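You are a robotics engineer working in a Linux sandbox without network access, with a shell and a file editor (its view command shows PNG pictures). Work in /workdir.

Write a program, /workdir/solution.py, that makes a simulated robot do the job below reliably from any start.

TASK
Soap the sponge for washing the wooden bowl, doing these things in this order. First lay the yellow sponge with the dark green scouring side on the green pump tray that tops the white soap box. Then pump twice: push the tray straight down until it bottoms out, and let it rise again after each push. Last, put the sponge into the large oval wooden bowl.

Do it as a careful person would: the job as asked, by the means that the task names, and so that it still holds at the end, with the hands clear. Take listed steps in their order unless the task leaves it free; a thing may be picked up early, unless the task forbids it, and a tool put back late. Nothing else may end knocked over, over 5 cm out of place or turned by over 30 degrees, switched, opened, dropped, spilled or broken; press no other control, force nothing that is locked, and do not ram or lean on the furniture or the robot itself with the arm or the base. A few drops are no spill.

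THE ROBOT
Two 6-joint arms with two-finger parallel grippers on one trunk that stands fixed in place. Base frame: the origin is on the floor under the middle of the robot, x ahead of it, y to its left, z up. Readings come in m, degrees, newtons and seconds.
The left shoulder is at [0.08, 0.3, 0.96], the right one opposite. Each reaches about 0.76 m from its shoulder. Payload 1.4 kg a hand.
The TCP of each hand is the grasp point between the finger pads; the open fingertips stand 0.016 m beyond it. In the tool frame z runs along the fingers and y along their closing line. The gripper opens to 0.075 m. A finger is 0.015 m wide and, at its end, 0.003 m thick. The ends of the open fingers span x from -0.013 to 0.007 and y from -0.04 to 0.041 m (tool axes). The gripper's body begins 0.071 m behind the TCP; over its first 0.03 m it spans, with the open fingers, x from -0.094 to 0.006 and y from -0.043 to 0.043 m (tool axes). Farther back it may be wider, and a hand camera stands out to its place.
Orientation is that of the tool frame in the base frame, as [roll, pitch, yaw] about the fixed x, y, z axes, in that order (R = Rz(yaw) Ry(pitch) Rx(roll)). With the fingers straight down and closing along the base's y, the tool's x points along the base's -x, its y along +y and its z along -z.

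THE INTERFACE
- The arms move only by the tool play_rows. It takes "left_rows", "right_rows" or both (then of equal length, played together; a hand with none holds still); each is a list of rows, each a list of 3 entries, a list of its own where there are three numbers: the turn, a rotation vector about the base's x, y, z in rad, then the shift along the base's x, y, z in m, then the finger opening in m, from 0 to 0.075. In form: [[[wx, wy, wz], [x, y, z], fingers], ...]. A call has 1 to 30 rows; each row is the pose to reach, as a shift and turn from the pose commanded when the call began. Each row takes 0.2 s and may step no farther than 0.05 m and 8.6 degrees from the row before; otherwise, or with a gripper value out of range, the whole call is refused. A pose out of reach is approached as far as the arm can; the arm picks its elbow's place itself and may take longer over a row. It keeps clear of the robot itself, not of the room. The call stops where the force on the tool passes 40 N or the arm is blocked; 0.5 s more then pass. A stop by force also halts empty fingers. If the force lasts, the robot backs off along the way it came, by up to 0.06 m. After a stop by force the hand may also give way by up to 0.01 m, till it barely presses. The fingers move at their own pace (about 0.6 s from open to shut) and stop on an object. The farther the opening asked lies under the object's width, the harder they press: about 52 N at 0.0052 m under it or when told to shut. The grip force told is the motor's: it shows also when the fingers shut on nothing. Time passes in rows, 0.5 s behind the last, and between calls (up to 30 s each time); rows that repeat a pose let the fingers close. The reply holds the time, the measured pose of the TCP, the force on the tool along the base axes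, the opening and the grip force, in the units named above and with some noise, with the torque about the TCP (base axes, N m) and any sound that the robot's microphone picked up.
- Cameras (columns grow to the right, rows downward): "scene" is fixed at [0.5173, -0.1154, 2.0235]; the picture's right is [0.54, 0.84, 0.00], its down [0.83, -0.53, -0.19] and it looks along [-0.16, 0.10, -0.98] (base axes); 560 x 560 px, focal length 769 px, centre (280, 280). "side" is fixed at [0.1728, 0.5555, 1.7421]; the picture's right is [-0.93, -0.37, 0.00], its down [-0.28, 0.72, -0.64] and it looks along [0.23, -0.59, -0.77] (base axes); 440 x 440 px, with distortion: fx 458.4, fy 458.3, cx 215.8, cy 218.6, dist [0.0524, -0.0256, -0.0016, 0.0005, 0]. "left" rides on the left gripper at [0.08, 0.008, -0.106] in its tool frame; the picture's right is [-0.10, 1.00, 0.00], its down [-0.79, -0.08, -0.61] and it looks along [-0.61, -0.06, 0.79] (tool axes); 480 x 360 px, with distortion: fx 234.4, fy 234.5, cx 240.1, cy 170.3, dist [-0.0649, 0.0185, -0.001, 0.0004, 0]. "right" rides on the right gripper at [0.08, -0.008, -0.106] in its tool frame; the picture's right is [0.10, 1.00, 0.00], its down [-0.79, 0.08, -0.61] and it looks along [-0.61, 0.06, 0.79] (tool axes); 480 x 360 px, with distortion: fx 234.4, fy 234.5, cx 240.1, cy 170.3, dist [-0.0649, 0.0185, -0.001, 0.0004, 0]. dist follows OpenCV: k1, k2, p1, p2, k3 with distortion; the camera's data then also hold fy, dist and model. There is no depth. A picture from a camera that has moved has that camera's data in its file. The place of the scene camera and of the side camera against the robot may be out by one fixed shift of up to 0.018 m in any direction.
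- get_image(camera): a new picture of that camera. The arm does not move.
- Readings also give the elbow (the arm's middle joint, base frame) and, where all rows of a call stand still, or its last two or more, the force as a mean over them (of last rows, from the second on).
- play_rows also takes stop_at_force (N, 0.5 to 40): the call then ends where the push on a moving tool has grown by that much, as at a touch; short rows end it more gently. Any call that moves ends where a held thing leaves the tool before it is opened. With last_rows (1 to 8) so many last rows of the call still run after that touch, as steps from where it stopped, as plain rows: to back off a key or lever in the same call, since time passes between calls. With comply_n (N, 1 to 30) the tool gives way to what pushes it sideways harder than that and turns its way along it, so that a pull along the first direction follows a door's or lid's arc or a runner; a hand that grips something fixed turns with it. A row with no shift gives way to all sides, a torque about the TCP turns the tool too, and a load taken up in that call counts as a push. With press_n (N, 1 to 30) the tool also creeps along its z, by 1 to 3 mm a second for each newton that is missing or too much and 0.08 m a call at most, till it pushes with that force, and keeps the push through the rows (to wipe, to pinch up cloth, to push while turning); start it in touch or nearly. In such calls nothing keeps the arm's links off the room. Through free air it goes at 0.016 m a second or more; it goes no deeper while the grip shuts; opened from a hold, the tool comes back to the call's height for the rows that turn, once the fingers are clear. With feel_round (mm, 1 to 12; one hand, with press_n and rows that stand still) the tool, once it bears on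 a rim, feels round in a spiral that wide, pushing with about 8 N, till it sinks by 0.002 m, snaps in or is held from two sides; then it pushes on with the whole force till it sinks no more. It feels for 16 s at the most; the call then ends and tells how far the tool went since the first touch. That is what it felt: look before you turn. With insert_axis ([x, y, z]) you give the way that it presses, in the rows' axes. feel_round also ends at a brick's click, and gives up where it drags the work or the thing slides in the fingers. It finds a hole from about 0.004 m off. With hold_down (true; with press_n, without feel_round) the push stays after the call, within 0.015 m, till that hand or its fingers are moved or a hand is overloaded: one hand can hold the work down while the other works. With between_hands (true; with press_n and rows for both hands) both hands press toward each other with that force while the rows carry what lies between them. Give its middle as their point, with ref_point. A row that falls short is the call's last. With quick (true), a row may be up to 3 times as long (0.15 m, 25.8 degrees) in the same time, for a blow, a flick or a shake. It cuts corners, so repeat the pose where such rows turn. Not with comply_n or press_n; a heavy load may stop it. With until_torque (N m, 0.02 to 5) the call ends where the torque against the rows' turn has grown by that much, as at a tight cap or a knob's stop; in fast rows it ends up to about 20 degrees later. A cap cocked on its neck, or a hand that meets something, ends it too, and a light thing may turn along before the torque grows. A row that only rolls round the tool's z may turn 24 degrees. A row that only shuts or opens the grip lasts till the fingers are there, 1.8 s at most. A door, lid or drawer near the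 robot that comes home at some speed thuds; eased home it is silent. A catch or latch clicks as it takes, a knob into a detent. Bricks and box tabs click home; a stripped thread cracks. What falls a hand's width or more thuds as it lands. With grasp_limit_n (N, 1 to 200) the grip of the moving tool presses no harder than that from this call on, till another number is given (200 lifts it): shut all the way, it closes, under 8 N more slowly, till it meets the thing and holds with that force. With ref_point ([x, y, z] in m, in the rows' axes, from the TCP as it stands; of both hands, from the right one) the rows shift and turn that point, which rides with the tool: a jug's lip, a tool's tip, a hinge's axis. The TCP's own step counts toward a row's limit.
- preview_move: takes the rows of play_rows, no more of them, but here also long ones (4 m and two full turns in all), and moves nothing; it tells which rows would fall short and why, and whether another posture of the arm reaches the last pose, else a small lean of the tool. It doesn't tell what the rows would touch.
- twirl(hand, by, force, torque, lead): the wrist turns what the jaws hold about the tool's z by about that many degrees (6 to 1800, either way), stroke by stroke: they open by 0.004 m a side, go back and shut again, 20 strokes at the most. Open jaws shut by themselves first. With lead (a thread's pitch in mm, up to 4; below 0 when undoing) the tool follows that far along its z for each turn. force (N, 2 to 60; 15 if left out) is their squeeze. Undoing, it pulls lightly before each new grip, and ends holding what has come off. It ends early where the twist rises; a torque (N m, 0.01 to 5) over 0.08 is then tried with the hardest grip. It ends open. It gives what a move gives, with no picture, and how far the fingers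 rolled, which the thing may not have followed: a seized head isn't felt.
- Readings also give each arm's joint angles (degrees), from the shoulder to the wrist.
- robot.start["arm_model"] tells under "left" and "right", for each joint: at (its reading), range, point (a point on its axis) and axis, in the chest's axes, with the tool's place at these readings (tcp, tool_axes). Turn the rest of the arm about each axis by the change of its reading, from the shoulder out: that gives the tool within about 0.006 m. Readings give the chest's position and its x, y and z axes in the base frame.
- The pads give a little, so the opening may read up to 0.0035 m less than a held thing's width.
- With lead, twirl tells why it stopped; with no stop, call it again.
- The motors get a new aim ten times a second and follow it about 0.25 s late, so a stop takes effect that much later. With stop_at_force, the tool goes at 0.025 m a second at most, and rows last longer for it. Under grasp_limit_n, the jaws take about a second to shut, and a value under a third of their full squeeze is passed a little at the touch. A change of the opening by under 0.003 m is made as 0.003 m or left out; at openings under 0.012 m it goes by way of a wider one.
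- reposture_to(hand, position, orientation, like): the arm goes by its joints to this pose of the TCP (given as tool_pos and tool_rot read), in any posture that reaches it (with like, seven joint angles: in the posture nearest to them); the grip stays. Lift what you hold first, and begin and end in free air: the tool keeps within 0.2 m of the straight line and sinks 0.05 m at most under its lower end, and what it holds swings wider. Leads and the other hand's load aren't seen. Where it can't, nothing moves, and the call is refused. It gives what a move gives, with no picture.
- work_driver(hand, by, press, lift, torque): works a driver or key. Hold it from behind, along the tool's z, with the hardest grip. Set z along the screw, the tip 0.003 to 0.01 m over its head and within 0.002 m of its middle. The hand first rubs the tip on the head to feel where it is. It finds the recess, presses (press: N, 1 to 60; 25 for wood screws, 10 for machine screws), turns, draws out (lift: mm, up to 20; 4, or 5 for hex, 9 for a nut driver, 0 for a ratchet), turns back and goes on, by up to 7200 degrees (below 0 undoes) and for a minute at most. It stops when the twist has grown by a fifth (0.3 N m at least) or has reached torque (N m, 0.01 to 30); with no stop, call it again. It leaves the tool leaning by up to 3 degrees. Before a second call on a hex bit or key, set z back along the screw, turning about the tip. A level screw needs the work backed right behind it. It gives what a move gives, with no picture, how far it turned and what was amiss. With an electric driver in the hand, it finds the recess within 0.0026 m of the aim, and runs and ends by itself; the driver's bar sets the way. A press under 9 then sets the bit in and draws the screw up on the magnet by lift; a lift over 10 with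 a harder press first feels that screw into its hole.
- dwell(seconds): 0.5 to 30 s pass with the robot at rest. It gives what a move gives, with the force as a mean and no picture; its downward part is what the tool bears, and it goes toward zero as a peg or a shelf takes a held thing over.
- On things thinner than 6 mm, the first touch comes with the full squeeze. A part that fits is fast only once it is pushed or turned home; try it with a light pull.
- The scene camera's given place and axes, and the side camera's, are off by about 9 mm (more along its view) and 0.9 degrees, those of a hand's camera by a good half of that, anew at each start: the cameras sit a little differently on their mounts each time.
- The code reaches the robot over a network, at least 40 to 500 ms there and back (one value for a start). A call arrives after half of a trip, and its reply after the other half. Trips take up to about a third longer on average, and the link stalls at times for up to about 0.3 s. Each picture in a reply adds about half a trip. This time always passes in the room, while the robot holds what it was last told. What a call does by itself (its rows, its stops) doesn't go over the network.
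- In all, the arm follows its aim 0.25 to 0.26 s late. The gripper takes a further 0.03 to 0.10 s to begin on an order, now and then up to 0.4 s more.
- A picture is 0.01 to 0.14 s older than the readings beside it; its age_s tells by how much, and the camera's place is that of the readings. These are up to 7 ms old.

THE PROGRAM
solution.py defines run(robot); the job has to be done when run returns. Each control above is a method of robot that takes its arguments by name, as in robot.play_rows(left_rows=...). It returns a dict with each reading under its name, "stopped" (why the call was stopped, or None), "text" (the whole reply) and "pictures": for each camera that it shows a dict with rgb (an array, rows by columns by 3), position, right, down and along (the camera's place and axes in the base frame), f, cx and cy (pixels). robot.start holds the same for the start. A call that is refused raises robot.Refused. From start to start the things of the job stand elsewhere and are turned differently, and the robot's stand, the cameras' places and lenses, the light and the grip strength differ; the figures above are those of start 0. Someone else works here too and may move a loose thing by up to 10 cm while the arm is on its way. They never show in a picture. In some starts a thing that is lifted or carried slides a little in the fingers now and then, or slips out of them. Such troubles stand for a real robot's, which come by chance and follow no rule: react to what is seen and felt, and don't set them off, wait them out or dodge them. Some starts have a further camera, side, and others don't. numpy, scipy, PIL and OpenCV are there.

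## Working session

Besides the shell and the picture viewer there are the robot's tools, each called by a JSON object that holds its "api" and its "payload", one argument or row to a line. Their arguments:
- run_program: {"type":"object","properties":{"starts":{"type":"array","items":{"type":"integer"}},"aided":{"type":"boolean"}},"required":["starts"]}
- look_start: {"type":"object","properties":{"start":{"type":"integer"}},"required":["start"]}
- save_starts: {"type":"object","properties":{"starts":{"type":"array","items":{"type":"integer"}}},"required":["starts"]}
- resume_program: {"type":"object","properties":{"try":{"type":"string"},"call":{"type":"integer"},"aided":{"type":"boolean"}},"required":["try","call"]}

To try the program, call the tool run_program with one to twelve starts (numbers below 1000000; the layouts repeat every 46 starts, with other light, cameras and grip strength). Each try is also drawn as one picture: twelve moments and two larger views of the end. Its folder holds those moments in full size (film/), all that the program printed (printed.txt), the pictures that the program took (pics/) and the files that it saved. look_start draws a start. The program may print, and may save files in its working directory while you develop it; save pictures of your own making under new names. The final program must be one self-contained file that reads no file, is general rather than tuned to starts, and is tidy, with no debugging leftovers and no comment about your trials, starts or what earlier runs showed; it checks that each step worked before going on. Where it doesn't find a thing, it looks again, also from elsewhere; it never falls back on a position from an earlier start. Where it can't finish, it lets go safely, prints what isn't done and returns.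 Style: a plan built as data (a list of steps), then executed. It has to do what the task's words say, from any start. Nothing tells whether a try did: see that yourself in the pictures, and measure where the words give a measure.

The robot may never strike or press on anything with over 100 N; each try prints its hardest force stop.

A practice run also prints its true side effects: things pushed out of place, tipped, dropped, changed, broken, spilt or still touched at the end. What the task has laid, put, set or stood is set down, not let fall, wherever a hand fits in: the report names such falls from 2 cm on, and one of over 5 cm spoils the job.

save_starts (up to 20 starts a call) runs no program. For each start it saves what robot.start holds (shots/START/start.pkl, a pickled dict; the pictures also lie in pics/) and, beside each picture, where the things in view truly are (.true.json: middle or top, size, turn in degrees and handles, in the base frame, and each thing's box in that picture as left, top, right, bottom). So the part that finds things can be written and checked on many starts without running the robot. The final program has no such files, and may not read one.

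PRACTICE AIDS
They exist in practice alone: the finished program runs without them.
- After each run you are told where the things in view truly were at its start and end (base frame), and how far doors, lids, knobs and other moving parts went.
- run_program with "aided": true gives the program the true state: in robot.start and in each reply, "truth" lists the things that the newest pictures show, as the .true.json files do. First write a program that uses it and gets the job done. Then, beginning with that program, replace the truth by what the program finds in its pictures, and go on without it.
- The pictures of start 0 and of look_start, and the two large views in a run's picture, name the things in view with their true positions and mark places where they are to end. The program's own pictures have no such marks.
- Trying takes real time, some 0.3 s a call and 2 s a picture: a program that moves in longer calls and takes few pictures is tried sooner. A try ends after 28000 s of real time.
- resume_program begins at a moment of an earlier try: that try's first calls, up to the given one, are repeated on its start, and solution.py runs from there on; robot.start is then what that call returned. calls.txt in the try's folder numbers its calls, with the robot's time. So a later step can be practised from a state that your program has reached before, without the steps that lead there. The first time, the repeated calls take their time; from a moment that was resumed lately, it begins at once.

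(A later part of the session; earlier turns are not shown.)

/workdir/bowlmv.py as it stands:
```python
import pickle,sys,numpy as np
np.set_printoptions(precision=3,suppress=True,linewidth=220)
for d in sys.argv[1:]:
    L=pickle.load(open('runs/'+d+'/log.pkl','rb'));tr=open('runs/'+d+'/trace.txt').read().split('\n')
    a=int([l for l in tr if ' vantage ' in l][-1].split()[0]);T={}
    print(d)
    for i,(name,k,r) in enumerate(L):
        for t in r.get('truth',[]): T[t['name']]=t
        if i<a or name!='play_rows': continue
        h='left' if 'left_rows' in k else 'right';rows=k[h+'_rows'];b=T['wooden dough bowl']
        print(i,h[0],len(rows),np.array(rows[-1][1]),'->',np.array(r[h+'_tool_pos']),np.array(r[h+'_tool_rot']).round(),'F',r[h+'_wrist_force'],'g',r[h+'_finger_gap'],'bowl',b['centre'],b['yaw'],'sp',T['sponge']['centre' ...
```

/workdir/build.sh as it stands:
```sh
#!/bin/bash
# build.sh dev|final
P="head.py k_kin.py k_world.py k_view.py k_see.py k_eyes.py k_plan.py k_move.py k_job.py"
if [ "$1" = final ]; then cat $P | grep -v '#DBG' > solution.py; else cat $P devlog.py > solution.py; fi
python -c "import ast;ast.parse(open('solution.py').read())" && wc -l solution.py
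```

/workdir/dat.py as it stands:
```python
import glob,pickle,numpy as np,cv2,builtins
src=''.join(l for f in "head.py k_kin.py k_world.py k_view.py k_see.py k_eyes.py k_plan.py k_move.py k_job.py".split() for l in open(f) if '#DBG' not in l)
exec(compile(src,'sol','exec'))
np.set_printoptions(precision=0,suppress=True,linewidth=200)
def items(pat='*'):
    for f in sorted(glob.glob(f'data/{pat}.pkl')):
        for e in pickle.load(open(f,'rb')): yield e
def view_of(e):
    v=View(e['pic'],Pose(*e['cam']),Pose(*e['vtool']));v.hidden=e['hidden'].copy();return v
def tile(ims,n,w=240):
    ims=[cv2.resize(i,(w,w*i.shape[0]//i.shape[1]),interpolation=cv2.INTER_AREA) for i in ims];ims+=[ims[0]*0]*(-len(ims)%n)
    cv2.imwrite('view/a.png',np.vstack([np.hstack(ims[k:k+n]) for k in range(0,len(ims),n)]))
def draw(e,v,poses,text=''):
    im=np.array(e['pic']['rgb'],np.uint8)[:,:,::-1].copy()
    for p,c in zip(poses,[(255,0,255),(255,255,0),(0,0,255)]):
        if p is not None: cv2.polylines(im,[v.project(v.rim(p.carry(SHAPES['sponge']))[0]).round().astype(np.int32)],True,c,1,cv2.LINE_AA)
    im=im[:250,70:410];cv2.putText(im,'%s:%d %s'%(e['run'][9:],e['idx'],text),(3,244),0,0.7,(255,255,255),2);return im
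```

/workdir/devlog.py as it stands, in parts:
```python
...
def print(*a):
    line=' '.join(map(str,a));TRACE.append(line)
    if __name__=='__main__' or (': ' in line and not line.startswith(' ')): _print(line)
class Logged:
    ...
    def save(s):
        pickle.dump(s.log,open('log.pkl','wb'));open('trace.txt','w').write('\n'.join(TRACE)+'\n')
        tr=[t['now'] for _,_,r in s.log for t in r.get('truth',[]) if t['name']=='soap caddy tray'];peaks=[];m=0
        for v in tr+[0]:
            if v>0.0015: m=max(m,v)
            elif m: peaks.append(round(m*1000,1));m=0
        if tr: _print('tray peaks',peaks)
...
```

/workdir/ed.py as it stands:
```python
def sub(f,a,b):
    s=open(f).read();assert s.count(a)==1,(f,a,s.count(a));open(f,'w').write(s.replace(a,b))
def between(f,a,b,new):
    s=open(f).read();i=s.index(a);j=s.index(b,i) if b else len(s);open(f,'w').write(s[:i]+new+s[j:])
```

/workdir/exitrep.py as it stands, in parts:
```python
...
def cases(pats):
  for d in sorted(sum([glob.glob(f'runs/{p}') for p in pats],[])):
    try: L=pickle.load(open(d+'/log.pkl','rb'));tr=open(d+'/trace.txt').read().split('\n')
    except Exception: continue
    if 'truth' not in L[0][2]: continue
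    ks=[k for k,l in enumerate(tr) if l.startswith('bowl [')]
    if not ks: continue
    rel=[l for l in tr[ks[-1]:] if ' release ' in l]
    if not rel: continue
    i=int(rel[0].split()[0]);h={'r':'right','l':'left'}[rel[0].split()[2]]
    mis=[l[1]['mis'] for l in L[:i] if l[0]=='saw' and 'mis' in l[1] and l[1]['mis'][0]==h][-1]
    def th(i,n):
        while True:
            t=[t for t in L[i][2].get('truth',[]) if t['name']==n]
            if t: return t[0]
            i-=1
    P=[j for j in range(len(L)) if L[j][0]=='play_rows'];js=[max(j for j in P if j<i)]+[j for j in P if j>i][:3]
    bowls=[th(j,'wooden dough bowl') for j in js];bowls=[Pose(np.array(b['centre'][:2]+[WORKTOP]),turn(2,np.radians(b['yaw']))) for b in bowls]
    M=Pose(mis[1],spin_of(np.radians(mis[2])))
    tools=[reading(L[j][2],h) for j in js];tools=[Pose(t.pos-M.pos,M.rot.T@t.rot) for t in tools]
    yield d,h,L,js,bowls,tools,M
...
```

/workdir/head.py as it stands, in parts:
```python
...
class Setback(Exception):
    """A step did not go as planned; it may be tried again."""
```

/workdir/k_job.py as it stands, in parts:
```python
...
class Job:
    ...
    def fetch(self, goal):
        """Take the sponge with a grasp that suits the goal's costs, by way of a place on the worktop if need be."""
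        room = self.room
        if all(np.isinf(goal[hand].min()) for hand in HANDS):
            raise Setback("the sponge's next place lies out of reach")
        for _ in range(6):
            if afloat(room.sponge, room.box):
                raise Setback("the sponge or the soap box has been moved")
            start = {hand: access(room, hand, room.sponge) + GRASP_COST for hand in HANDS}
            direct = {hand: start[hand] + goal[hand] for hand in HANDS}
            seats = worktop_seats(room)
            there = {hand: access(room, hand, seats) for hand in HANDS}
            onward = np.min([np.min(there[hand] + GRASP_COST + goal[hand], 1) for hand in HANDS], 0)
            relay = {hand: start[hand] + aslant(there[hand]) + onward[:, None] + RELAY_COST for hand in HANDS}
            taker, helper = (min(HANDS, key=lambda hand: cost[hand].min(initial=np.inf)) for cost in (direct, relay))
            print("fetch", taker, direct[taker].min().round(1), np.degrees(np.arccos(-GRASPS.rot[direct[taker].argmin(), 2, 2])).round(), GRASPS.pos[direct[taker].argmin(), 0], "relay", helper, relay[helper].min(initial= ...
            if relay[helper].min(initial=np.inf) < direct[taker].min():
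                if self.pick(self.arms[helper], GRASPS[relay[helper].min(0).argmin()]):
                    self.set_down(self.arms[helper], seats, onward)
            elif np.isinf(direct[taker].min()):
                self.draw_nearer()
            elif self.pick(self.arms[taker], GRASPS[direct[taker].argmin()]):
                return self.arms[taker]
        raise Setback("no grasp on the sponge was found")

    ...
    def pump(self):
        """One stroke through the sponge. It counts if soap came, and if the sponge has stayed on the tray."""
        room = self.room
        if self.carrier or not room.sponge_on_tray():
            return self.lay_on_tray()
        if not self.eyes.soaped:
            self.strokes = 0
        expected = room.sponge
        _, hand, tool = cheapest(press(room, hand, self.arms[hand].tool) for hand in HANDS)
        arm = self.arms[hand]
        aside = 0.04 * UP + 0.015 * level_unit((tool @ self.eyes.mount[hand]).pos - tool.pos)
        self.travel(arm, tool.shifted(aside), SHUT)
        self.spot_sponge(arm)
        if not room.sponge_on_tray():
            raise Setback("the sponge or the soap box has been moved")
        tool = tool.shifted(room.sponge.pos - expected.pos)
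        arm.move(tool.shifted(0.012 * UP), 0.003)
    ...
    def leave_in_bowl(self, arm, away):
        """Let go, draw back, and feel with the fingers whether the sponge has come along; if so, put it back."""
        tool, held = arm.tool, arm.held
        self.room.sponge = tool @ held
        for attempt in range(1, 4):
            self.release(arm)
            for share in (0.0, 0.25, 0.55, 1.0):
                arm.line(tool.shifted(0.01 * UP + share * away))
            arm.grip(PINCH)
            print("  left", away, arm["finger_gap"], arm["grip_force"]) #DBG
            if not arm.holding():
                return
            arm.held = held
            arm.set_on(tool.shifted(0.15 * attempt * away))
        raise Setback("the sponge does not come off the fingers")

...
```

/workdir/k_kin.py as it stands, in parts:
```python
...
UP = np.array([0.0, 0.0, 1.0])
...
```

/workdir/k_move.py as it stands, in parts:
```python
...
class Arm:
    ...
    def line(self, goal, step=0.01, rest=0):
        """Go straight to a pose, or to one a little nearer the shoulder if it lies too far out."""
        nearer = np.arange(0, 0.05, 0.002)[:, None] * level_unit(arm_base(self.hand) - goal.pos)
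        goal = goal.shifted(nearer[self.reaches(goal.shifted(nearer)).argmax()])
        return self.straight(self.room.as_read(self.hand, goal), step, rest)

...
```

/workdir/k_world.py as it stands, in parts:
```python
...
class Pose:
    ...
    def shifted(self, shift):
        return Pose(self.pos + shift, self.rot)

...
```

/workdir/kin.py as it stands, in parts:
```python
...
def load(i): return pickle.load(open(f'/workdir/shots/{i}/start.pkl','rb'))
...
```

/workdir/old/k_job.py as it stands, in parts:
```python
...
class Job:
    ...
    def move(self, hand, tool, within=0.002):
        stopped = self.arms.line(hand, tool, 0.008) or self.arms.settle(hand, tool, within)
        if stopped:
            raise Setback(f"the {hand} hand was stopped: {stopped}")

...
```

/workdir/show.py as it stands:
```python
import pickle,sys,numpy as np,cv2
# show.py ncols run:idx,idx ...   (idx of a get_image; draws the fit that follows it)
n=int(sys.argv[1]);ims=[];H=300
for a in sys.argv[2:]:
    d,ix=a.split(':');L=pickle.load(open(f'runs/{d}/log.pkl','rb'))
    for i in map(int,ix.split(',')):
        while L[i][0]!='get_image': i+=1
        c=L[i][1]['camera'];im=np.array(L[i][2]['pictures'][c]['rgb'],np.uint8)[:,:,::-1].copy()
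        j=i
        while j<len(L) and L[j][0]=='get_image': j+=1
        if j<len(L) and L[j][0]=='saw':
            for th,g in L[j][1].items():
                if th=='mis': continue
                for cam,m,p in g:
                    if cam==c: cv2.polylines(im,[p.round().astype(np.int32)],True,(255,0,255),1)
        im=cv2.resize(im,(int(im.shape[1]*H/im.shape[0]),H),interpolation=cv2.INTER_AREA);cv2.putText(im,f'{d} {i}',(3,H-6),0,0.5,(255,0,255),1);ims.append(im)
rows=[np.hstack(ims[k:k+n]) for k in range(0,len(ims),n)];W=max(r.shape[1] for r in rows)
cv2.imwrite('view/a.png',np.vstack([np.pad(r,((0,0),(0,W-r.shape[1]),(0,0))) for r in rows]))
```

```bash
cd /workdir && sed -n '/pump the first/,/put the sponge into/p' runs/043_start80/trace.txt | cut -c1-200; python bowlmv.py 043_start244 043_start106 | cut -c1-210 | grep -v "^1[89][0-9] r 30"; grep -h "back\|^bowl\|vantage r\|release r\|fetch r" runs/043_start{244,106}/trace.txt
```

```text
== 67 #53 pump the first time
  71 saw sponge 0.82 d[  3 -10   3] -1° mis z20 [-3 -4  0]
  push left tilt 25: 18.2 mm 8.7 N 0.008
  push left tilt 25: 21.4 mm 8.2 N 0.008
  push left tilt 25: 24.4 mm 8.2 N 0.008
  push left tilt 25: 28.2 mm 13.7 N 0.008
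  82 saw sponge 0.52 d[-11 -19   5] 2° mis z32 [ 1 -2  1]
  86 saw sponge 0.80 d[ 11 -21   2] 2° mis z17 [ 2 -1  0] S
  push left tilt 25: 14.5 mm 10.3 N 0.008
  push left tilt 25: 17.4 mm 8.7 N 0.008
  push left tilt 25: 19.9 mm 10.7 N 0.008
  push left tilt 25: 23.8 mm 13.3 N 0.008
  97 saw sponge 0.76 d[  4 -11   3] -2° mis z23 [-3 -2 -1] S
== 99 #80 pump the second time
  101 saw sponge 0.72 d[ 10 -16   2] -1° mis z17 [ 0 -2  0] S
  push left tilt 25: 14.2 mm 6.8 N 0.008
  push left tilt 25: 17.2 mm 7.2 N 0.008
  push left tilt 25: 19.8 mm 7.9 N 0.008
  push left tilt 25: 22.9 mm 8.2 N 0.008
  push left tilt 25: 25.8 mm 10.6 N 0.008
  113 saw sponge 0.71 d[  6 -11   3] -0° mis z20 [-2 -1  0] S
== 115 #93 put the sponge into the bowl
043_start244
131 r 24 [ 0.123  0.06  -0.073] -> [ 0.619 -0.111  1.067] [150.  45. 139.] F [2.8, 1.7, 3.0] g 0.0322 bowl [0.72, -0.164, 0.962] -8.0 sp [0.635, -0.107, 1.057]
132 r 3 [ 0.002  0.001 -0.01 ] -> [ 0.62  -0.11   1.058] [152.  44. 142.] F [-8.3, -3.0, -4.0] g 0.0322 bowl [0.72, -0.164, 0.962] -8.0 sp [0.636, -0.106, 1.049]
136 r 28 [ 0.001 -0.033 -0.073] -> [ 0.626 -0.141  0.989] [164.  37. 150.] F [-0.7, 0.9, 1.1] g 0.0322 bowl [0.72, -0.164, 0.962] -8.0 sp [0.64, -0.139, 0.974]
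140 r 5 [ 0.011 -0.001 -0.027] -> [ 0.637 -0.142  0.968] [164.  37. 150.] F [-6.1, -1.2, -0.4] g 0.0322 bowl [0.72, -0.164, 0.962] -8.0 sp [0.65, -0.14, 0.954]
141 r 1 [ 0.    -0.    -0.006] -> [ 0.639 -0.141  0.963] [164.  37. 150.] F [2.7, 1.0, 3.5] g 0.0322 bowl [0.72, -0.164, 0.962] -8.0 sp [0.652, -0.14, 0.951]
142 r 1 [0.    0.    0.007] -> [ 0.639 -0.142  0.965] [164.  37. 150.] F [-7.1, -2.1, -1.6] g 0.0322 bowl [0.72, -0.164, 0.962] -8.0 sp [0.652, -0.141, 0.952]
147 r 5 [0. 0. 0.] -> [ 0.643 -0.14   0.971] [163.  38. 150.] F [0.5, 0.1, 3.0] g 0.0747 bowl [0.711, -0.149, 0.962] 6.0 sp [0.646, -0.136, 0.951]
148 r 1 [-0.005 -0.002  0.004] -> [ 0.639 -0.14   0.968] [164.  36. 151.] F [11.9, 3.8, 3.9] g 0.0747 bowl [0.709, -0.15, 0.962] 6.0 sp [0.644, -0.137, 0.951]
149 r 3 [-0.01  -0.002  0.022] -> [ 0.627 -0.145  0.974] [166.  35. 151.] F [7.5, 2.9, 0.6] g 0.0747 bowl [0.699, -0.153, 0.962] 6.0 sp [0.634, -0.141, 0.951]
150 r 4 [-0.009  0.002  0.033] -> [ 0.612 -0.148  1.005] [166.  36. 151.] F [-7.3, -3.0, -3.7] g 0.0751 bowl [0.699, -0.153, 0.962] 6.0 sp [0.634, -0.141, 0.951]
151 r 4 [-0.011  0.003  0.029] -> [ 0.6   -0.147  1.032] [164.  37. 150.] F [0.6, -0.7, -1.1] g 0.0751 bowl [0.699, -0.153, 0.962] 6.0 sp [0.634, -0.141, 0.951]
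152 r 5 [0. 0. 0.] -> [ 0.598 -0.148  1.037] [164.  37. 150.] F [0.1, -1.3, -1.4] g 0.0322 bowl [0.699, -0.153, 0.962] 6.0 sp [0.634, -0.141, 0.951]
153 r 21 [-0.1   -0.022  0.094] -> [ 0.497 -0.164  1.139] [ 176.   43. -170.] F [-2.7, -0.2, -2.5] g 0.0322 bowl [0.699, -0.153, 0.962] 6.0 sp [0.634, -0.141, 0.951]
154 r 2 [ 0.001 -0.005 -0.008] -> [ 0.498 -0.17   1.13 ] [ 177.   42. -170.] F [4.7, 0.7, 5.3] g 0.0322 bowl [0.699, -0.153, 0.962] 6.0 sp [0.634, -0.141, 0.951]
155 r 30 [ 0.118  0.03  -0.028] -> [ 0.616 -0.142  1.103] [-124.    0.  -83.] F [-0.9, -0.5, 0.3] g 0.0322 bowl [0.699, -0.153, 0.962] 6.0 sp [0.634, -0.141, 0.951]
156 r 1 [ 0.001 -0.002 -0.   ] -> [ 0.617 -0.143  1.101] [-124.   -1.  -82.] F [-7.3, -2.1, -3.1] g 0.0322 bowl [0.699, -0.153, 0.962] 6.0 sp [0.634, -0.141, 0.951]
159 r 30 [-0.432 -0.143 -0.033] -> [ 0.188 -0.284  1.068] [ 177.   27. -175.] F [-0.8, 3.1, 1.1] g 0.0322 bowl [0.699, -0.153, 0.962] 6.0 sp [0.634, -0.141, 0.951]
160 r 5 [ 0.001 -0.014 -0.006] -> [ 0.188 -0.298  1.062] [ 179.   24. -180.] F [-0.2, 2.5, 0.5] g 0.0322 bowl [0.699, -0.153, 0.962] 6.0 sp [0.634, -0.141, 0.951]
043_start106
178 r 23 [ 0.153  0.027 -0.076] -> [ 0.632 -0.095  1.071] [140.  46. 121.] F [-3.5, -2.0, -1.2] g 0.0315 bowl [0.72, -0.164, 0.962] -8.0 sp [0.662, -0.103, 1.066]
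179 r 3 [ 0.003 -0.    -0.01 ] -> [ 0.635 -0.096  1.063] [141.  45. 122.] F [0.3, 1.3, 1.7] g 0.0315 bowl [0.72, -0.164, 0.962] -8.0 sp [0.665, -0.103, 1.057]
184 r 2 [-0.002 -0.006 -0.007] -> [ 0.636 -0.124  0.99 ] [159.  41. 134.] F [1.5, 2.1, 1.6] g 0.0315 bowl [0.72, -0.164, 0.962] -8.0 sp [0.662, -0.134, 0.975]
188 r 5 [ 0.013 -0.001 -0.021] -> [ 0.649 -0.125  0.966] [160.  42. 135.] F [-13.9, -4.5, -3.8] g 0.0315 bowl [0.72, -0.164, 0.962] -8.0 sp [0.676, -0.136, 0.953]
189 r 1 [0. 0. 0.] -> [ 0.649 -0.125  0.968] [160.  42. 135.] F [-2.2, 0.1, -1.1] g 0.0315 bowl [0.72, -0.164, 0.962] -8.0 sp [0.676, -0.136, 0.954]
194 r 5 [0. 0. 0.] -> [ 0.653 -0.124  0.97 ] [158.  42. 134.] F [-0.5, 0.1, -0.3] g 0.075 bowl [0.718, -0.157, 0.962] -1.0 sp [0.676, -0.133, 0.948]
195 r 2 [-0.006 -0.002  0.008] -> [ 0.65  -0.125  0.975] [159.  42. 135.] F [5.5, 2.3, 0.7] g 0.075 bowl [0.717, -0.157, 0.962] -1.0 sp [0.674, -0.133, 0.948]
196 r 3 [-0.01  -0.     0.018] -> [ 0.641 -0.126  0.981] [161.  41. 136.] F [4.2, 0.9, -1.1] g 0.075 bowl [0.713, -0.157, 0.962] 0.0 sp [0.67, -0.134, 0.948]
197 r 4 [-0.013  0.     0.029] -> [ 0.622 -0.13   1.012] [161.  41. 136.] F [6.5, 1.8, 2.2] g 0.075 bowl [0.712, -0.157, 0.962] 0.0 sp [0.669, -0.134, 0.948]
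198 r 3 [-0.011  0.004  0.024] -> [ 0.61  -0.127  1.039] [160.  42. 135.] F [-7.4, -3.7, -5.2] g 0.075 bowl [0.712, -0.157, 0.962] 0.0 sp [0.669, -0.134, 0.948]
199 r 5 [0. 0. 0.] -> [ 0.61  -0.126  1.037] [160.  42. 135.] F [2.3, -0.2, 0.1] g 0.0315 bowl [0.712, -0.157, 0.962] 0.0 sp [0.669, -0.134, 0.948]
200 r 23 [-0.129  0.003  0.099] -> [ 0.478 -0.121  1.143] [ 162.   41. -171.] F [1.9, 1.6, 4.0] g 0.0315 bowl [0.712, -0.157, 0.962] 0.0 sp [0.669, -0.134, 0.948]
201 r 30 [ 0.155 -0.004 -0.034] -> [ 0.633 -0.125  1.112] [-124.    1.  -85.] F [-2.3, -0.4, -0.2] g 0.0315 bowl [0.712, -0.157, 0.962] 0.0 sp [0.669, -0.134, 0.948]
202 r 1 [ 0.002 -0.001 -0.001] -> [ 0.635 -0.127  1.11 ] [-124.    0.  -84.] F [-7.8, -3.5, -4.0] g 0.0315 bowl [0.712, -0.157, 0.962] 0.0 sp [0.669, -0.134, 0.948]
205 r 30 [-0.444 -0.111  0.005] -> [ 0.194 -0.237  1.114] [163.  36. 179.] F [-0.9, 1.7, 2.6] g 0.0315 bowl [0.712, -0.157, 0.962] 0.0 sp [0.669, -0.134, 0.948]
206 r 10 [-0.006 -0.062 -0.053] -> [ 0.189 -0.299  1.06 ] [ 179.   24. -180.] F [-0.1, 2.5, 0.3] g 0.0315 bowl [0.712, -0.157, 0.962] 0.0 sp [0.669, -0.134, 0.948]
fetch right 13.4 60.0 -0.013 relay left 24.6
  126 vantage r g6.9 32mm true-believed [ 5  8 -3] top 28 at [ 0.511 -0.159  1.119]
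bowl [5.7] drop 5 [17. 55. 35. 53. 13. 37.] [ 0.645 -0.137  0.956] [-0.361  0.244  0.9  ]
  146 release r g7.5 32mm true-believed [ 5 -4 -7] top 33 at [ 0.652 -0.141  0.952]
  back [-0.3  4.3 -3.4]
  back [-0.2  1.6 -5.4]
  back [ 0.8  0.4 -1.9]
  back [-0.6 -1.1 -0.5]
  back [0.1 0.9 0.3]
  back [ 0.4 -0.3  1.8]
  back [-0.   0.2 -1.7]
  back [ 0.6  2.  -0.5]
  back [-0.1  2.4  1.7]
  back [ 0.7 -0.3  1. ]
  back [-0.4 -0.5  0.3]
  back [-1.5 -0.3  0.8]
  back [ 0.5 -0.4 -0.3]
  back [ 1.   0.8 -1. ]
fetch right 22.6 50.0 -0.026 relay left 25.2
  173 vantage r g6.9 32mm true-believed [ 2 10  1] top 25 at [ 0.506 -0.101  1.127]
bowl [14.2] drop 19 [20. 57. 31. 52. 25. 49.] [ 0.673 -0.127  0.963] [-0.08   0.275  0.958]
  193 release r g6.7 32mm true-believed [ 2 -8 -8] top 26 at [ 0.676 -0.136  0.954]
```

```bash
cd /workdir && export OMP_NUM_THREADS=1; sed -i 's/\[j for j in P if j>i\]\[:3\]/[[j for j in P if j>i][k] for k in ((0,1,4) if d[5:8]>="043" else (0,1,2))]/' exitrep.py && python exitrep.py '043*'; python show.py 4 043_start80:71,82,86,97 043_start244:127,137,145,157
```

```text
043_start100 moved [0. 0. 0.] at rest -0 (ball 18) way 1 (ball 8 at 0) first [-2. -1.  2.] then [-43.   3.  61.]
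043_start104 moved [0. 0. 0.] at rest -4 (ball 11) way -5 (ball 11 at 0) first [-0.  0. -2.] then [-41.  -6.  64.]
043_start106 moved [7. 1. 5.] at rest -5 (ball 9) way 0 (ball 7 at 0) first [1. 0. 7.] then [-40.  -1.  64.]
043_start114 moved [0. 1. 0.] at rest -1 (ball 10) way 13 (ball 9 at 0) first [-6. -0. 13.] then [-33.  -2.  52.]
043_start238 moved [0. 0. 2.] at rest -7 (ball 18) way 2 (ball 18 at 0) first [ 2.  0. 13.] then [-35. -27.  52.]
043_start244 moved [17.  2. 10.] at rest -3 (ball 8) way -2 (ball 8 at 2) first [1. 1. 3.] then [-39.  -7.  64.]
043_start80 moved [8. 1. 1.] at rest -4 (ball 10) way -4 (ball 8 at 2) first [-1.  2.  3.] then [-43. -10.  55.]
043_start89 moved [0. 0. 0.] at rest 5 (ball 8) way 9 (ball 6 at 0) first [ 1. -0. 12.] then [-12.   1.  66.]
```

View /workdir/view/a.png

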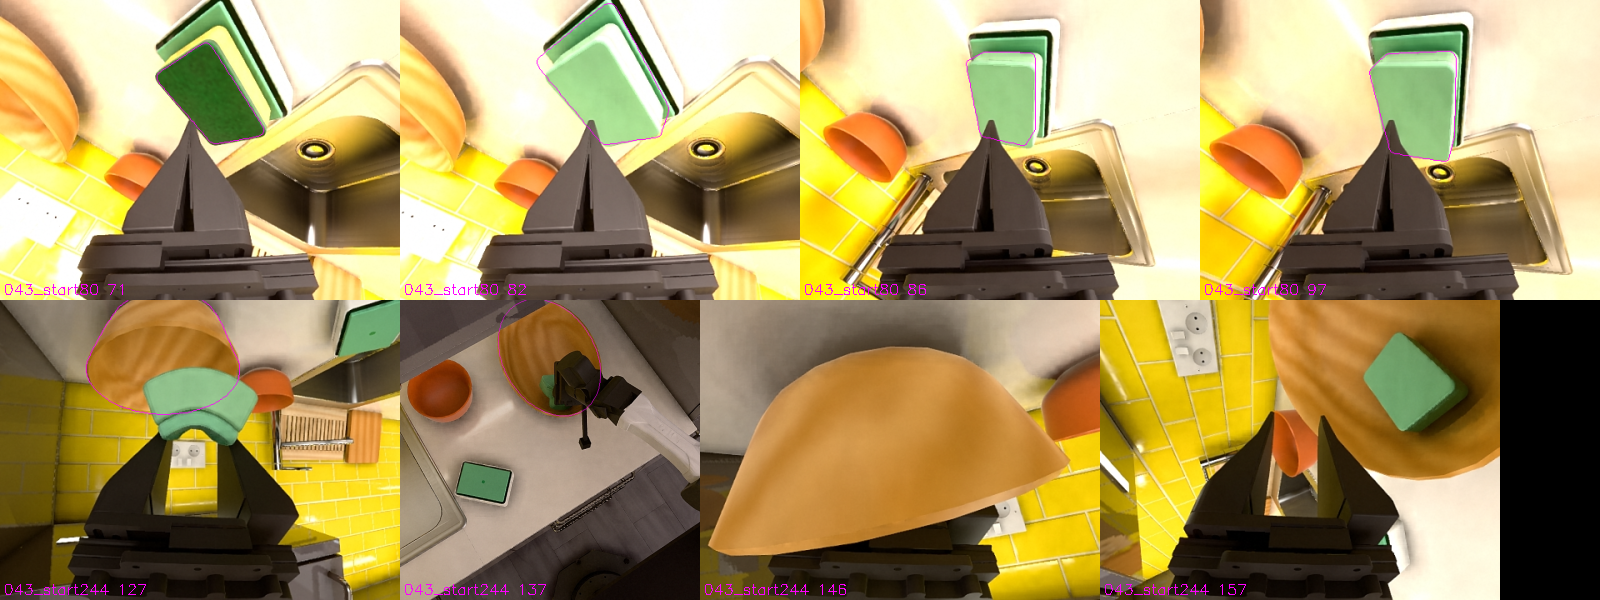

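```bash
cd /workdir && cat > soaprep.py <<'E'
import glob,re
n=0;ms=[]
for d in sorted(glob.glob('runs/0[34]*')):
    try: tr=open(d+'/trace.txt').read().split('\n')
    except Exception: continue
    ks=[k for k,l in enumerate(tr) if l.startswith('  push') and not tr[k+1].startswith('  push')]
    if not ks: continue
    l=tr[ks[0]+1];n+=1
    m=re.search(r'saw sponge (\S+)',l)
    if m: ms.append(float(m[1]))
    if len(ks)!=2 or not l.endswith('S'): print(d,len(ks),l)
import numpy as np;print(n,np.percentile(ms,[0,2,5,10,25,50]))
E
python soaprep.py; ls runs/041_start236 runs/041_start236/pics | head -30; head -20 runs/041_start236/calls.txt
```

```text
runs/034_start80 2   127 saw sponge 0.47 d[ 20 -27   4] 1° mis z30 [5 6 1]
runs/043_start80 3   82 saw sponge 0.52 d[-11 -19   5] 2° mis z32 [ 1 -2  1]
50 [0.47   0.519  0.7435 0.76   0.8475 0.93  ]
runs/041_start236:
calls.txt
film
film.png
pics
printed.txt
solution.py

runs/041_start236/pics:
000_left.json
000_left.png
000_right.json
000_right.png
000_scene.json
000_scene.png
000_side.json
000_side.png
007_scene.json
007_scene.png
008_side.json
008_side.png
009_left.json
009_left.png
010_right.json
010_right.png
014_left.json
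014_left.png
018_left.json
018_left.png
021_left.json
1 1.6 s play_rows
2 7.4 s play_rows
3 9.1 s play_rows
4 14.2 s play_rows
5 14.4 s get_image
6 14.6 s get_image
7 14.7 s get_image
8 15.1 s get_image
9 28.2 s play_rows
10 33.1 s play_rows
11 33.2 s get_image
12 36.6 s play_rows
13 37.7 s play_rows
14 37.8 s get_image
15 41.1 s play_rows
16 41.2 s get_image
17 42.8 s play_rows
18 43.8 s play_rows
19 45.6 s play_rows
20 46.7 s play_rows
```

```bash
cd /workdir && python - <<'E'
from ed import *
sub('k_job.py','''        if not self.eyes.soaped:
            self.strokes = 0
        expected = room.sponge
''','''        expected = room.sponge
''')
sub('k_job.py','''            raise Setback("the sponge or the soap box has been moved")
        tool = tool.shifted(room.sponge.pos - expected.pos)
''','''            raise Setback("the sponge or the soap box has been moved")
        if not self.eyes.soaped:
            self.strokes = 0
        tool = tool.shifted(room.sponge.pos - expected.pos)
''')
sub('k_job.py','''                arm.line(tool.shifted(0.01 * UP + share * away))
''','''                arm.move(tool.shifted(0.01 * UP + share * away), 0.005)
''')
E
./build.sh dev
cat > strokes.py <<'E'
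# counts, in unaided tries, the hand pictures taken with shut fingers (two belong to each stroke)
import glob,sys,cv2,numpy as np,json
for d in sorted(sum([glob.glob(f'runs/{p}') for p in sys.argv[1:]],[])):
    o=[]
    for f in sorted(glob.glob(d+'/pics/*_left.png')+glob.glob(d+'/pics/*_right.png')):
        im=cv2.imread(f).astype(float);x=228 if 'left' in f else 252
        hsv=cv2.cvtColor(im.astype(np.uint8),cv2.COLOR_BGR2HSV)
        g=lambda y,a,b:im[y-2:y+3,x+a:x+b].mean((0,1))
        ref=g(290,-60,-40);dark=lambda c:c.max()<max(2.2*ref.max(),70) and c[1]<1.25*max(c[2],c[0])+3
        shut=dark(g(215,-24,-12)) and dark(g(215,12,24)) and not dark(g(190,-62,-50)) and not dark(g(190,50,62)) and dark(g(180,-12,-6)) and dark(g(180,6,12))
        if shut: o.append(f.split('/')[-1][:5])
    print(d[5:],len(o),*o)
E
python strokes.py '03[789]*' '041*'
```

```text
1829 solution.py
037_start200 0
037_start201 0
037_start202 4 108_l 120_l 123_l 136_l
037_start203 0
037_start204 0
037_start205 4 064_r 076_r 079_r 089_r
037_start206 0
037_start207 0
037_start208 0
037_start209 4 060_l 076_l 079_l 091_l
037_start210 4 057_l 067_l 070_l 080_l
037_start211 0
038_start212 0
038_start213 0
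038_start214 0
038_start215 4 056_l 073_l 077_l 095_l
038_start216 0
038_start217 0
038_start218 0
038_start219 0
038_start220 0
038_start221 4 053_l 063_l 066_l 077_l
038_start222 0
038_start223 0
039_start224 2 055_l 069_l
039_start225 0
039_start226 0
039_start227 3 079_l 082_l 096_l
039_start228 4 054_l 066_l 071_l 081_l
039_start229 0
039_start230 4 068_l 079_l 083_l 091_l
039_start231 0
039_start232 6 015_l 024_l 076_l 084_l 088_l 096_l
039_start233 4 015_l 024_l 090_l 094_l
039_start234 0
039_start235 0
041_start236 2 089_l 101_l
041_start237 0
041_start238 0
041_start239 0
041_start240 0
041_start241 3 055_l 069_l 073_l
041_start242 2 015_l 023_l
041_start243 2 121_l 134_l
041_start244 8 097_l 117_l 131_l 145_l 186_l 198_l 200_l 210_l
041_start245 4 056_l 068_l 071_l 085_l
041_start270 0
041_start294 0
```

{"api": "run_program", "payload": {
  "starts": [244,80,106,238,60,92,81,104],
  "aided": true
}}

```text
start 244: the program ran to its end; ended at 276 s after 183 calls; force stops 0; side effects: none; picture: runs/044_start244/film.png
truly, at the start (base frame, m): sponge middle [0.467, -0.037, 0.926]; washing-up soap caddy middle [0.542, 0.137, 0.93], turned 46.0 degrees; soap caddy tray middle [0.542, 0.137, 0.954], slid to -0.0 (shut 0.0, open 0.008); wooden dough bowl middle [0.72, -0.164, 0.962], turned -8.0 degrees; linen top drawer middle [0.603, -0.106, 0.755], slid to 0.0 (shut 0.0, open 0.43); sink cupboard right door middle [0.409, 0.351, 0.512], turned to 0.0 degrees (shut 0.0, open 105.0)
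truly, at the end (base frame, m): sponge middle [0.65, -0.131, 0.956]; washing-up soap caddy middle [0.542, 0.137, 0.93], turned 46.0 degrees; soap caddy tray middle [0.542, 0.137, 0.954], slid to -0.0 (shut 0.0, open 0.008); wooden dough bowl middle [0.709, -0.16, 0.962], turned -2.0 degrees
truly, parts that move: soap caddy tray slides from 0 (shut) to 8 (open) mm: -0 at the start, -0 to 8 on the way, -0 at the end; linen top drawer slides from 0 (shut) to 430 (open) mm: 0 at the start, 0 to 0 on the way, 0 at the end; sink cupboard right door turns from 0 (shut) to 105 (open) degrees: 0 at the start, 0 to 0 on the way, 0 at the end; linen middle drawer slides from 0 (shut) to 430 (open) mm: 0 at the start, 0 to 0 on the way, 0 at the end; kitchen tap lever turns from 0 (shut) to 48 (open) degrees: -0 at the start, -0 to -0 on the way, -0 at the end; second splashback socket switch turns from -7 (shut) to 7 (open) degrees: 7 at the start, 7 to 7 on the way, 7 at the end; splashback socket switch turns from -7 (shut) to 7 (open) degrees: -7 at the start, -7 to -7 on the way, -7 at the end
Done: the sponge is soaped and lies in the bowl.
tray peaks [8.0, 8.0]

start 80: the program ran to its end; ended at 278 s after 151 calls; force stops 0; side effects: none; picture: runs/044_start80/film.png
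truly, at the start (base frame, m): sponge middle [0.37, -0.115, 0.926]; washing-up soap caddy middle [0.511, 0.079, 0.93], turned -116.0 degrees; soap caddy tray middle [0.511, 0.079, 0.954], slid to -0.0 (shut 0.0, open 0.008); wooden dough bowl middle [0.754, -0.207, 0.962], turned 5.0 degrees; linen top drawer middle [0.553, -0.156, 0.755], slid to 0.0 (shut 0.0, open 0.43); sink cupboard right door middle [0.359, 0.301, 0.512], turned to 0.0 degrees (shut 0.0, open 105.0); terracotta bowl middle [0.858, 0.06, 0.953], turned -90.0 degrees
truly, at the end (base frame, m): sponge middle [0.67, -0.205, 0.961]; washing-up soap caddy middle [0.511, 0.079, 0.93], turned -116.0 degrees; soap caddy tray middle [0.511, 0.079, 0.954], slid to -0.0 (shut 0.0, open 0.008); wooden dough bowl middle [0.754, -0.207, 0.962], turned 5.0 degrees
truly, parts that move: soap caddy tray slides from 0 (shut) to 8 (open) mm: -0 at the start, -0 to 8 on the way, -0 at the end; linen top drawer slides from 0 (shut) to 430 (open) mm: 0 at the start, 0 to 0 on the way, 0 at the end; sink cupboard right door turns from 0 (shut) to 105 (open) degrees: 0 at the start, 0 to 0 on the way, 0 at the end; kitchen tap lever turns from 0 (shut) to 48 (open) degrees: -0 at the start, -0 to -0 on the way, -0 at the end; second splashback socket switch turns from -7 (shut) to 7 (open) degrees: 7 at the start, 7 to 7 on the way, 7 at the end; splashback socket switch turns from -7 (shut) to 7 (open) degrees: -7 at the start, -7 to -7 on the way, -7 at the end
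Done: the sponge is soaped and lies in the bowl.
tray peaks [8.0, 8.0, 3.0]

start 106: the program ran to its end; ended at 235 s after 132 calls; force stops 0; side effects: none; picture: runs/044_start106/film.png
truly, at the start (base frame, m): sponge middle [0.467, -0.037, 0.926]; washing-up soap caddy middle [0.542, 0.137, 0.93], turned 46.0 degrees; soap caddy tray middle [0.542, 0.137, 0.954], slid to -0.0 (shut 0.0, open 0.008); wooden dough bowl middle [0.72, -0.164, 0.962], turned -8.0 degrees; linen top drawer middle [0.603, -0.106, 0.755], slid to 0.0 (shut 0.0, open 0.43); sink cupboard right door middle [0.409, 0.351, 0.512], turned to 0.0 degrees (shut 0.0, open 105.0)
truly, at the end (base frame, m): sponge middle [0.698, -0.112, 0.96]; washing-up soap caddy middle [0.542, 0.137, 0.93], turned 46.0 degrees; soap caddy tray middle [0.542, 0.137, 0.954], slid to -0.0 (shut 0.0, open 0.008); wooden dough bowl middle [0.72, -0.164, 0.962], turned -8.0 degrees
truly, parts that move: soap caddy tray slides from 0 (shut) to 8 (open) mm: -0 at the start, -0 to 8 on the way, -0 at the end; linen top drawer slides from 0 (shut) to 430 (open) mm: 0 at the start, 0 to 0 on the way, 0 at the end; sink cupboard right door turns from 0 (shut) to 105 (open) degrees: 0 at the start, 0 to 0 on the way, 0 at the end; linen middle drawer slides from 0 (shut) to 430 (open) mm: 0 at the start, 0 to 0 on the way, 0 at the end; kitchen tap lever turns from 0 (shut) to 48 (open) degrees: -0 at the start, -0 to -0 on the way, -0 at the end; second splashback socket switch turns from -7 (shut) to 7 (open) degrees: 7 at the start, 7 to 7 on the way, 7 at the end; splashback socket switch turns from -7 (shut) to 7 (open) degrees: -7 at the start, -7 to -7 on the way, -7 at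 the end
Done: the sponge is soaped and lies in the bowl.
tray peaks [8.0, 8.0, 2.0]

start 238: the program ran to its end; ended at 213 s after 124 calls; force stops 0; side effects: none; picture: runs/044_start238/film.png
truly, at the start (base frame, m): sponge middle [0.421, -0.05, 0.926]; washing-up soap caddy middle [0.543, 0.074, 0.93], turned 61.0 degrees; soap caddy tray middle [0.543, 0.074, 0.954], slid to -0.0 (shut 0.0, open 0.008); wooden dough bowl middle [0.766, -0.192, 0.962], turned -171.0 degrees; linen top drawer middle [0.603, -0.106, 0.755], slid to 0.0 (shut 0.0, open 0.43); sink cupboard right door middle [0.409, 0.351, 0.512], turned to 0.0 degrees (shut 0.0, open 105.0)
truly, at the end (base frame, m): sponge middle [0.679, -0.2, 0.954]; washing-up soap caddy middle [0.543, 0.074, 0.93], turned 61.0 degrees; soap caddy tray middle [0.543, 0.074, 0.954], slid to -0.0 (shut 0.0, open 0.008); wooden dough bowl middle [0.754, -0.192, 0.962], turned -166.0 degrees
truly, parts that move: soap caddy tray slides from 0 (shut) to 8 (open) mm: -0 at the start, -0 to 8 on the way, -0 at the end; linen top drawer slides from 0 (shut) to 430 (open) mm: 0 at the start, 0 to 0 on the way, 0 at the end; sink cupboard right door turns from 0 (shut) to 105 (open) degrees: 0 at the start, 0 to 0 on the way, 0 at the end; second splashback socket switch turns from -7 (shut) to 7 (open) degrees: 7 at the start, 7 to 7 on the way, 7 at the end; splashback socket switch turns from -7 (shut) to 7 (open) degrees: -7 at the start, -7 to -7 on the way, -7 at the end
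Done: the sponge is soaped and lies in the bowl.
tray peaks [8.0, 8.0, 2.4]

start 60: the program ran to its end; ended at 235 s after 138 calls; force stops 0; side effects: none; picture: runs/044_start60/film.png
truly, at the start (base frame, m): sponge middle [0.467, -0.037, 0.926]; washing-up soap caddy middle [0.542, 0.137, 0.93], turned 46.0 degrees; soap caddy tray middle [0.542, 0.137, 0.954], slid to -0.0 (shut 0.0, open 0.008); wooden dough bowl middle [0.72, -0.164, 0.962], turned -8.0 degrees; linen top drawer middle [0.603, -0.106, 0.755], slid to 0.0 (shut 0.0, open 0.43); sink cupboard right door middle [0.409, 0.351, 0.512], turned to 0.0 degrees (shut 0.0, open 105.0)
truly, at the end (base frame, m): sponge middle [0.656, -0.187, 0.954]; washing-up soap caddy middle [0.542, 0.137, 0.93], turned 46.0 degrees; soap caddy tray middle [0.542, 0.137, 0.954], slid to -0.0 (shut 0.0, open 0.008); wooden dough bowl middle [0.715, -0.165, 0.962], turned -3.0 degrees
truly, parts that move: soap caddy tray slides from 0 (shut) to 8 (open) mm: -0 at the start, -0 to 8 on the way, -0 at the end; linen top drawer slides from 0 (shut) to 430 (open) mm: 0 at the start, 0 to 0 on the way, 0 at the end; sink cupboard right door turns from 0 (shut) to 105 (open) degrees: 0 at the start, 0 to 0 on the way, 0 at the end; linen middle drawer slides from 0 (shut) to 430 (open) mm: 0 at the start, 0 to 0 on the way, 0 at the end; kitchen tap lever turns from 0 (shut) to 48 (open) degrees: -0 at the start, -0 to -0 on the way, -0 at the end; second splashback socket switch turns from -7 (shut) to 7 (open) degrees: 7 at the start, 7 to 7 on the way, 7 at the end; splashback socket switch turns from -7 (shut) to 7 (open) degrees: -7 at the start, -7 to -7 on the way, -7 at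 the end
Done: the sponge is soaped and lies in the bowl.
tray peaks [8.0, 8.0, 2.0]

start 92: the program ran to its end; ended at 217 s after 128 calls; force stops 0; side effects: none; picture: runs/044_start92/film.png
truly, at the start (base frame, m): sponge middle [0.41, -0.054, 0.926]; washing-up soap caddy middle [0.418, 0.106, 0.93], turned -104.0 degrees; soap caddy tray middle [0.418, 0.106, 0.954], slid to -0.0 (shut 0.0, open 0.008); wooden dough bowl middle [0.746, -0.178, 0.962], turned -3.0 degrees; linen top drawer middle [0.603, -0.106, 0.755], slid to 0.0 (shut 0.0, open 0.43); sink cupboard right door middle [0.409, 0.351, 0.512], turned to 0.0 degrees (shut 0.0, open 105.0)
truly, at the end (base frame, m): sponge middle [0.705, -0.141, 0.956]; washing-up soap caddy middle [0.418, 0.106, 0.93], turned -104.0 degrees; soap caddy tray middle [0.418, 0.106, 0.954], slid to -0.0 (shut 0.0, open 0.008); wooden dough bowl middle [0.746, -0.178, 0.962], turned -3.0 degrees
truly, parts that move: soap caddy tray slides from 0 (shut) to 8 (open) mm: -0 at the start, -0 to 8 on the way, -0 at the end; linen top drawer slides from 0 (shut) to 430 (open) mm: 0 at the start, 0 to 0 on the way, 0 at the end; sink cupboard right door turns from 0 (shut) to 105 (open) degrees: 0 at the start, 0 to 0 on the way, 0 at the end; splashback socket switch turns from -7 (shut) to 7 (open) degrees: -7 at the start, -7 to -7 on the way, -7 at the end; second splashback socket switch turns from -7 (shut) to 7 (open) degrees: 7 at the start, 7 to 7 on the way, 7 at the end
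Done: the sponge is soaped and lies in the bowl.
tray peaks [8.0, 8.0, 2.2]

start 81: the program ran to its end; ended at 230 s after 132 calls; force stops 0; side effects: none; picture: runs/044_start81/film.png
truly, at the start (base frame, m): sponge middle [0.435, -0.066, 0.926]; washing-up soap caddy middle [0.545, -0.033, 0.93], turned -93.0 degrees; soap caddy tray middle [0.545, -0.033, 0.954], slid to -0.0 (shut 0.0, open 0.008); wooden dough bowl middle [0.742, -0.262, 0.962], turned -179.0 degrees; linen top drawer middle [0.603, -0.156, 0.755], slid to 0.0 (shut 0.0, open 0.43); sink cupboard right door middle [0.409, 0.301, 0.512], turned to 0.0 degrees (shut 0.0, open 105.0)
truly, at the end (base frame, m): sponge middle [0.673, -0.258, 0.949]; washing-up soap caddy middle [0.545, -0.033, 0.93], turned -93.0 degrees; soap caddy tray middle [0.545, -0.033, 0.954], slid to -0.0 (shut 0.0, open 0.008); wooden dough bowl middle [0.742, -0.262, 0.962], turned -179.0 degrees
truly, parts that move: soap caddy tray slides from 0 (shut) to 8 (open) mm: -0 at the start, -0 to 8 on the way, -0 at the end; linen top drawer slides from 0 (shut) to 430 (open) mm: 0 at the start, 0 to 0 on the way, 0 at the end; sink cupboard right door turns from 0 (shut) to 105 (open) degrees: 0 at the start, 0 to 0 on the way, 0 at the end; splashback socket switch turns from -7 (shut) to 7 (open) degrees: -7 at the start, -7 to -7 on the way, -7 at the end; second splashback socket switch turns from -7 (shut) to 7 (open) degrees: 7 at the start, 7 to 7 on the way, 7 at the end
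Done: the sponge is soaped and lies in the bowl.
tray peaks [8.0, 8.0, 2.3]

start 104: the program ran to its end; ended at 282 s after 172 calls; force stops 0; side effects: none; picture: runs/044_start104/film.png
truly, at the start (base frame, m): sponge middle [0.573, -0.012, 0.926]; washing-up soap caddy middle [0.552, 0.157, 0.932], turned -77.0 degrees; soap caddy tray middle [0.552, 0.156, 0.955], slid to -0.0 (shut 0.0, open 0.008); wooden dough bowl middle [0.811, -0.234, 0.962], turned -78.0 degrees; linen top drawer middle [0.603, -0.106, 0.755], slid to 0.0 (shut 0.0, open 0.43); sink cupboard right door middle [0.409, 0.351, 0.512], turned to 0.0 degrees (shut 0.0, open 105.0)
truly, at the end (base frame, m): sponge middle [0.788, -0.228, 0.969]; washing-up soap caddy middle [0.552, 0.156, 0.932], turned -77.0 degrees; soap caddy tray middle [0.552, 0.156, 0.955], slid to -0.0 (shut 0.0, open 0.008); wooden dough bowl middle [0.811, -0.234, 0.962], turned -78.0 degrees
truly, parts that move: soap caddy tray slides from 0 (shut) to 8 (open) mm: -0 at the start, -0 to 8 on the way, -0 at the end; linen top drawer slides from 0 (shut) to 430 (open) mm: 0 at the start, 0 to 0 on the way, 0 at the end; sink cupboard right door turns from 0 (shut) to 105 (open) degrees: 0 at the start, 0 to 0 on the way, 0 at the end; kitchen tap lever turns from 0 (shut) to 48 (open) degrees: -0 at the start, -0 to -0 on the way, -0 at the end; linen middle drawer slides from 0 (shut) to 430 (open) mm: 0 at the start, 0 to 0 on the way, 0 at the end; second splashback socket switch turns from -7 (shut) to 7 (open) degrees: 7 at the start, 7 to 7 on the way, 7 at the end; splashback socket switch turns from -7 (shut) to 7 (open) degrees: -7 at the start, -7 to -7 on the way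, -7 at the end
Done: the sponge is soaped and lies in the bowl.
tray peaks [1.6, 8.0, 8.0, 2.4]
```

```bash
cd /workdir && cat > strokes.py <<'E'
# counts, in unaided tries, the hand pictures taken with shut fingers (two belong to each stroke)
import glob,sys,cv2,numpy as np,pickle,os
def feat(rgb,hand):
    im=np.asarray(rgb,np.float32)
    if hand=='right': im=im[:,::-1]
    g=np.log(cv2.resize(im[120:330,60:420].max(2),(45,26),interpolation=cv2.INTER_AREA)+8);g-=g[-6:,15:30].mean()
    return np.append(np.clip(g,-0.5,1.0).ravel(),1)
if not os.path.exists('shutw.npy'):
    X=[];Y=[]
    for d in sorted(glob.glob('runs/03[456]*')+glob.glob('runs/04[0234]*')):
        L=pickle.load(open(d+'/log.pkl','rb'));st=L[0][2]
        for n,k,r in L:
            if n=='play_rows': st=r
            if n=='get_image' and k['camera'] in('left','right'):
                X.append(feat(r['pictures'][k['camera']]['rgb'],k['camera']));Y.append(st[k['camera']+'_finger_gap']<0.008)
    X=np.array(X);Y=np.array(Y)*2.-1;fit=lambda X,Y:np.linalg.solve(X.T@X+20*np.eye(X.shape[1]),X.T@Y)
    h=len(X)//2;p=X[h:]@fit(X[:h],Y[:h]);print(len(X),'held-out errors',(np.sign(p)!=Y[h:]).sum(),p[Y[h:]>0].min(),p[Y[h:]<0].max())
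    np.save('shutw.npy',fit(X,Y))
w=np.load('shutw.npy')
for d in sorted(sum([glob.glob(f'runs/{p}') for p in sys.argv[1:]],[])):
    o=[]
    for f in sorted(glob.glob(d+'/pics/*_left.png')+glob.glob(d+'/pics/*_right.png')):
        if feat(cv2.imread(f)[...,::-1],f[:-4].split('_')[-1])@w>0: o.append(f.split('/')[-1][:5])
    print(d[5:],len(o),*o)
E
export OMP_NUM_THREADS=1; python strokes.py '03[789]*' '041*'
```

```text
2017 held-out errors 25 0.28460433694029136 0.395430228935217
037_start200 4 061_l 072_l 076_l 088_l
037_start201 4 056_r 070_r 073_r 085_r
037_start202 4 108_l 120_l 123_l 136_l
037_start203 4 054_l 068_l 070_l 081_l
037_start204 4 057_l 068_l 072_l 084_l
037_start205 4 064_r 076_r 079_r 089_r
037_start206 4 060_l 074_l 077_l 089_l
037_start207 4 055_r 074_r 079_r 097_r
037_start208 4 072_l 087_l 090_l 102_l
037_start209 4 060_l 076_l 079_l 091_l
037_start210 4 057_l 067_l 070_l 080_l
037_start211 4 055_l 070_l 074_l 087_l
038_start212 4 097_l 110_l 113_l 123_l
038_start213 4 100_l 109_l 112_l 123_l
038_start214 4 054_r 069_r 073_r 087_r
038_start215 4 056_l 073_l 077_l 095_l
038_start216 5 052_l 065_l 069_l 080_l 125_r
038_start217 4 061_l 073_l 077_l 093_l
038_start218 4 080_l 094_l 096_l 107_l
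038_start219 4 076_r 090_r 092_r 107_r
038_start220 4 055_l 075_l 078_l 091_l
038_start221 5 053_l 063_l 066_l 077_l 117_r
038_start222 4 096_l 109_l 113_l 127_l
038_start223 4 066_l 077_l 080_l 092_l
039_start224 4 055_l 069_l 072_l 085_l
039_start225 4 059_l 071_l 074_l 085_l
039_start226 4 056_l 065_l 069_l 082_l
039_start227 4 065_l 079_l 082_l 096_l
039_start228 4 054_l 066_l 071_l 081_l
039_start229 2 069_l 084_l
039_start230 4 068_l 079_l 083_l 091_l
039_start231 4 058_l 069_l 072_l 086_l
039_start232 6 015_l 024_l 076_l 084_l 088_l 096_l
039_start233 6 015_l 024_l 075_l 090_l 094_l 107_l
039_start234 4 055_l 067_l 071_l 084_l
039_start235 4 054_l 064_l 066_l 076_l
041_start236 4 071_l 086_l 089_l 101_l
041_start237 4 057_l 068_l 072_l 083_l
041_start238 4 051_r 068_r 071_r 085_r
041_start239 4 051_l 064_l 067_l 076_l
041_start240 4 064_l 075_l 078_l 094_l
041_start241 4 055_l 069_l 073_l 087_l
041_start242 6 015_l 023_l 070_l 080_l 084_l 096_l
041_start243 6 012_l 022_l 109_l 119_l 121_l 134_l
041_start244 9 097_l 108_l 117_l 131_l 145_l 186_l 198_l 200_l 210_l
041_start245 4 056_l 068_l 071_l 085_l
041_start270 4 055_l 065_l 068_l 080_l
041_start294 4 067_l 084_l 088_l 101_l
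```

```bash
cd /workdir && cat pm.py; ls runs/039_start229/pics | grep png | tr '\n' ' '; python pm.py 4 240 039_start229 $(ls runs/039_start229/pics | grep png | sed 's/.png//' | awk -F_ '$1>=50 && $1<=100')
```

```text
import sys,cv2,numpy as np
# pm.py ncols height dir name name ...
n,H,d=int(sys.argv[1]),int(sys.argv[2]),sys.argv[3];ims=[]
for a in sys.argv[4:]:
    im=cv2.imread(f'runs/{d}/pics/{a}.png');im=cv2.resize(im,(int(im.shape[1]*H/im.shape[0]),H),interpolation=cv2.INTER_AREA);cv2.putText(im,a,(3,H-6),0,0.5,(255,0,255),1);ims.append(im)
rows=[np.hstack(ims[k:k+n]) for k in range(0,len(ims),n)];W=max(r.shape[1] for r in rows)
cv2.imwrite('view/a.png',np.vstack([np.pad(r,((0,0),(0,W-r.shape[1]),(0,0))) for r in rows]))
000_left.png 000_right.png 000_scene.png 000_side.png 007_scene.png 008_side.png 009_left.png 010_right.png 014_left.png 020_left.png 024_left.png 033_left.png 038_left.png 040_left.png 044_left.png 051_left.png 055_left.png 058_left.png 065_left.png 066_left.png 069_left.png 084_left.png 087_left.png 101_left.png 105_left.png 110_left.png 114_left.png 128_left.png 131_left.png 138_left.png 139_left.png 144_right.png 149_right.png 152_right.png 164_right.png 165_scene.png 166_side.png 169_scene.png 170_side.png 172_scene.png 173_side.png 176_scene.png 177_side.png 186_right.png 
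```

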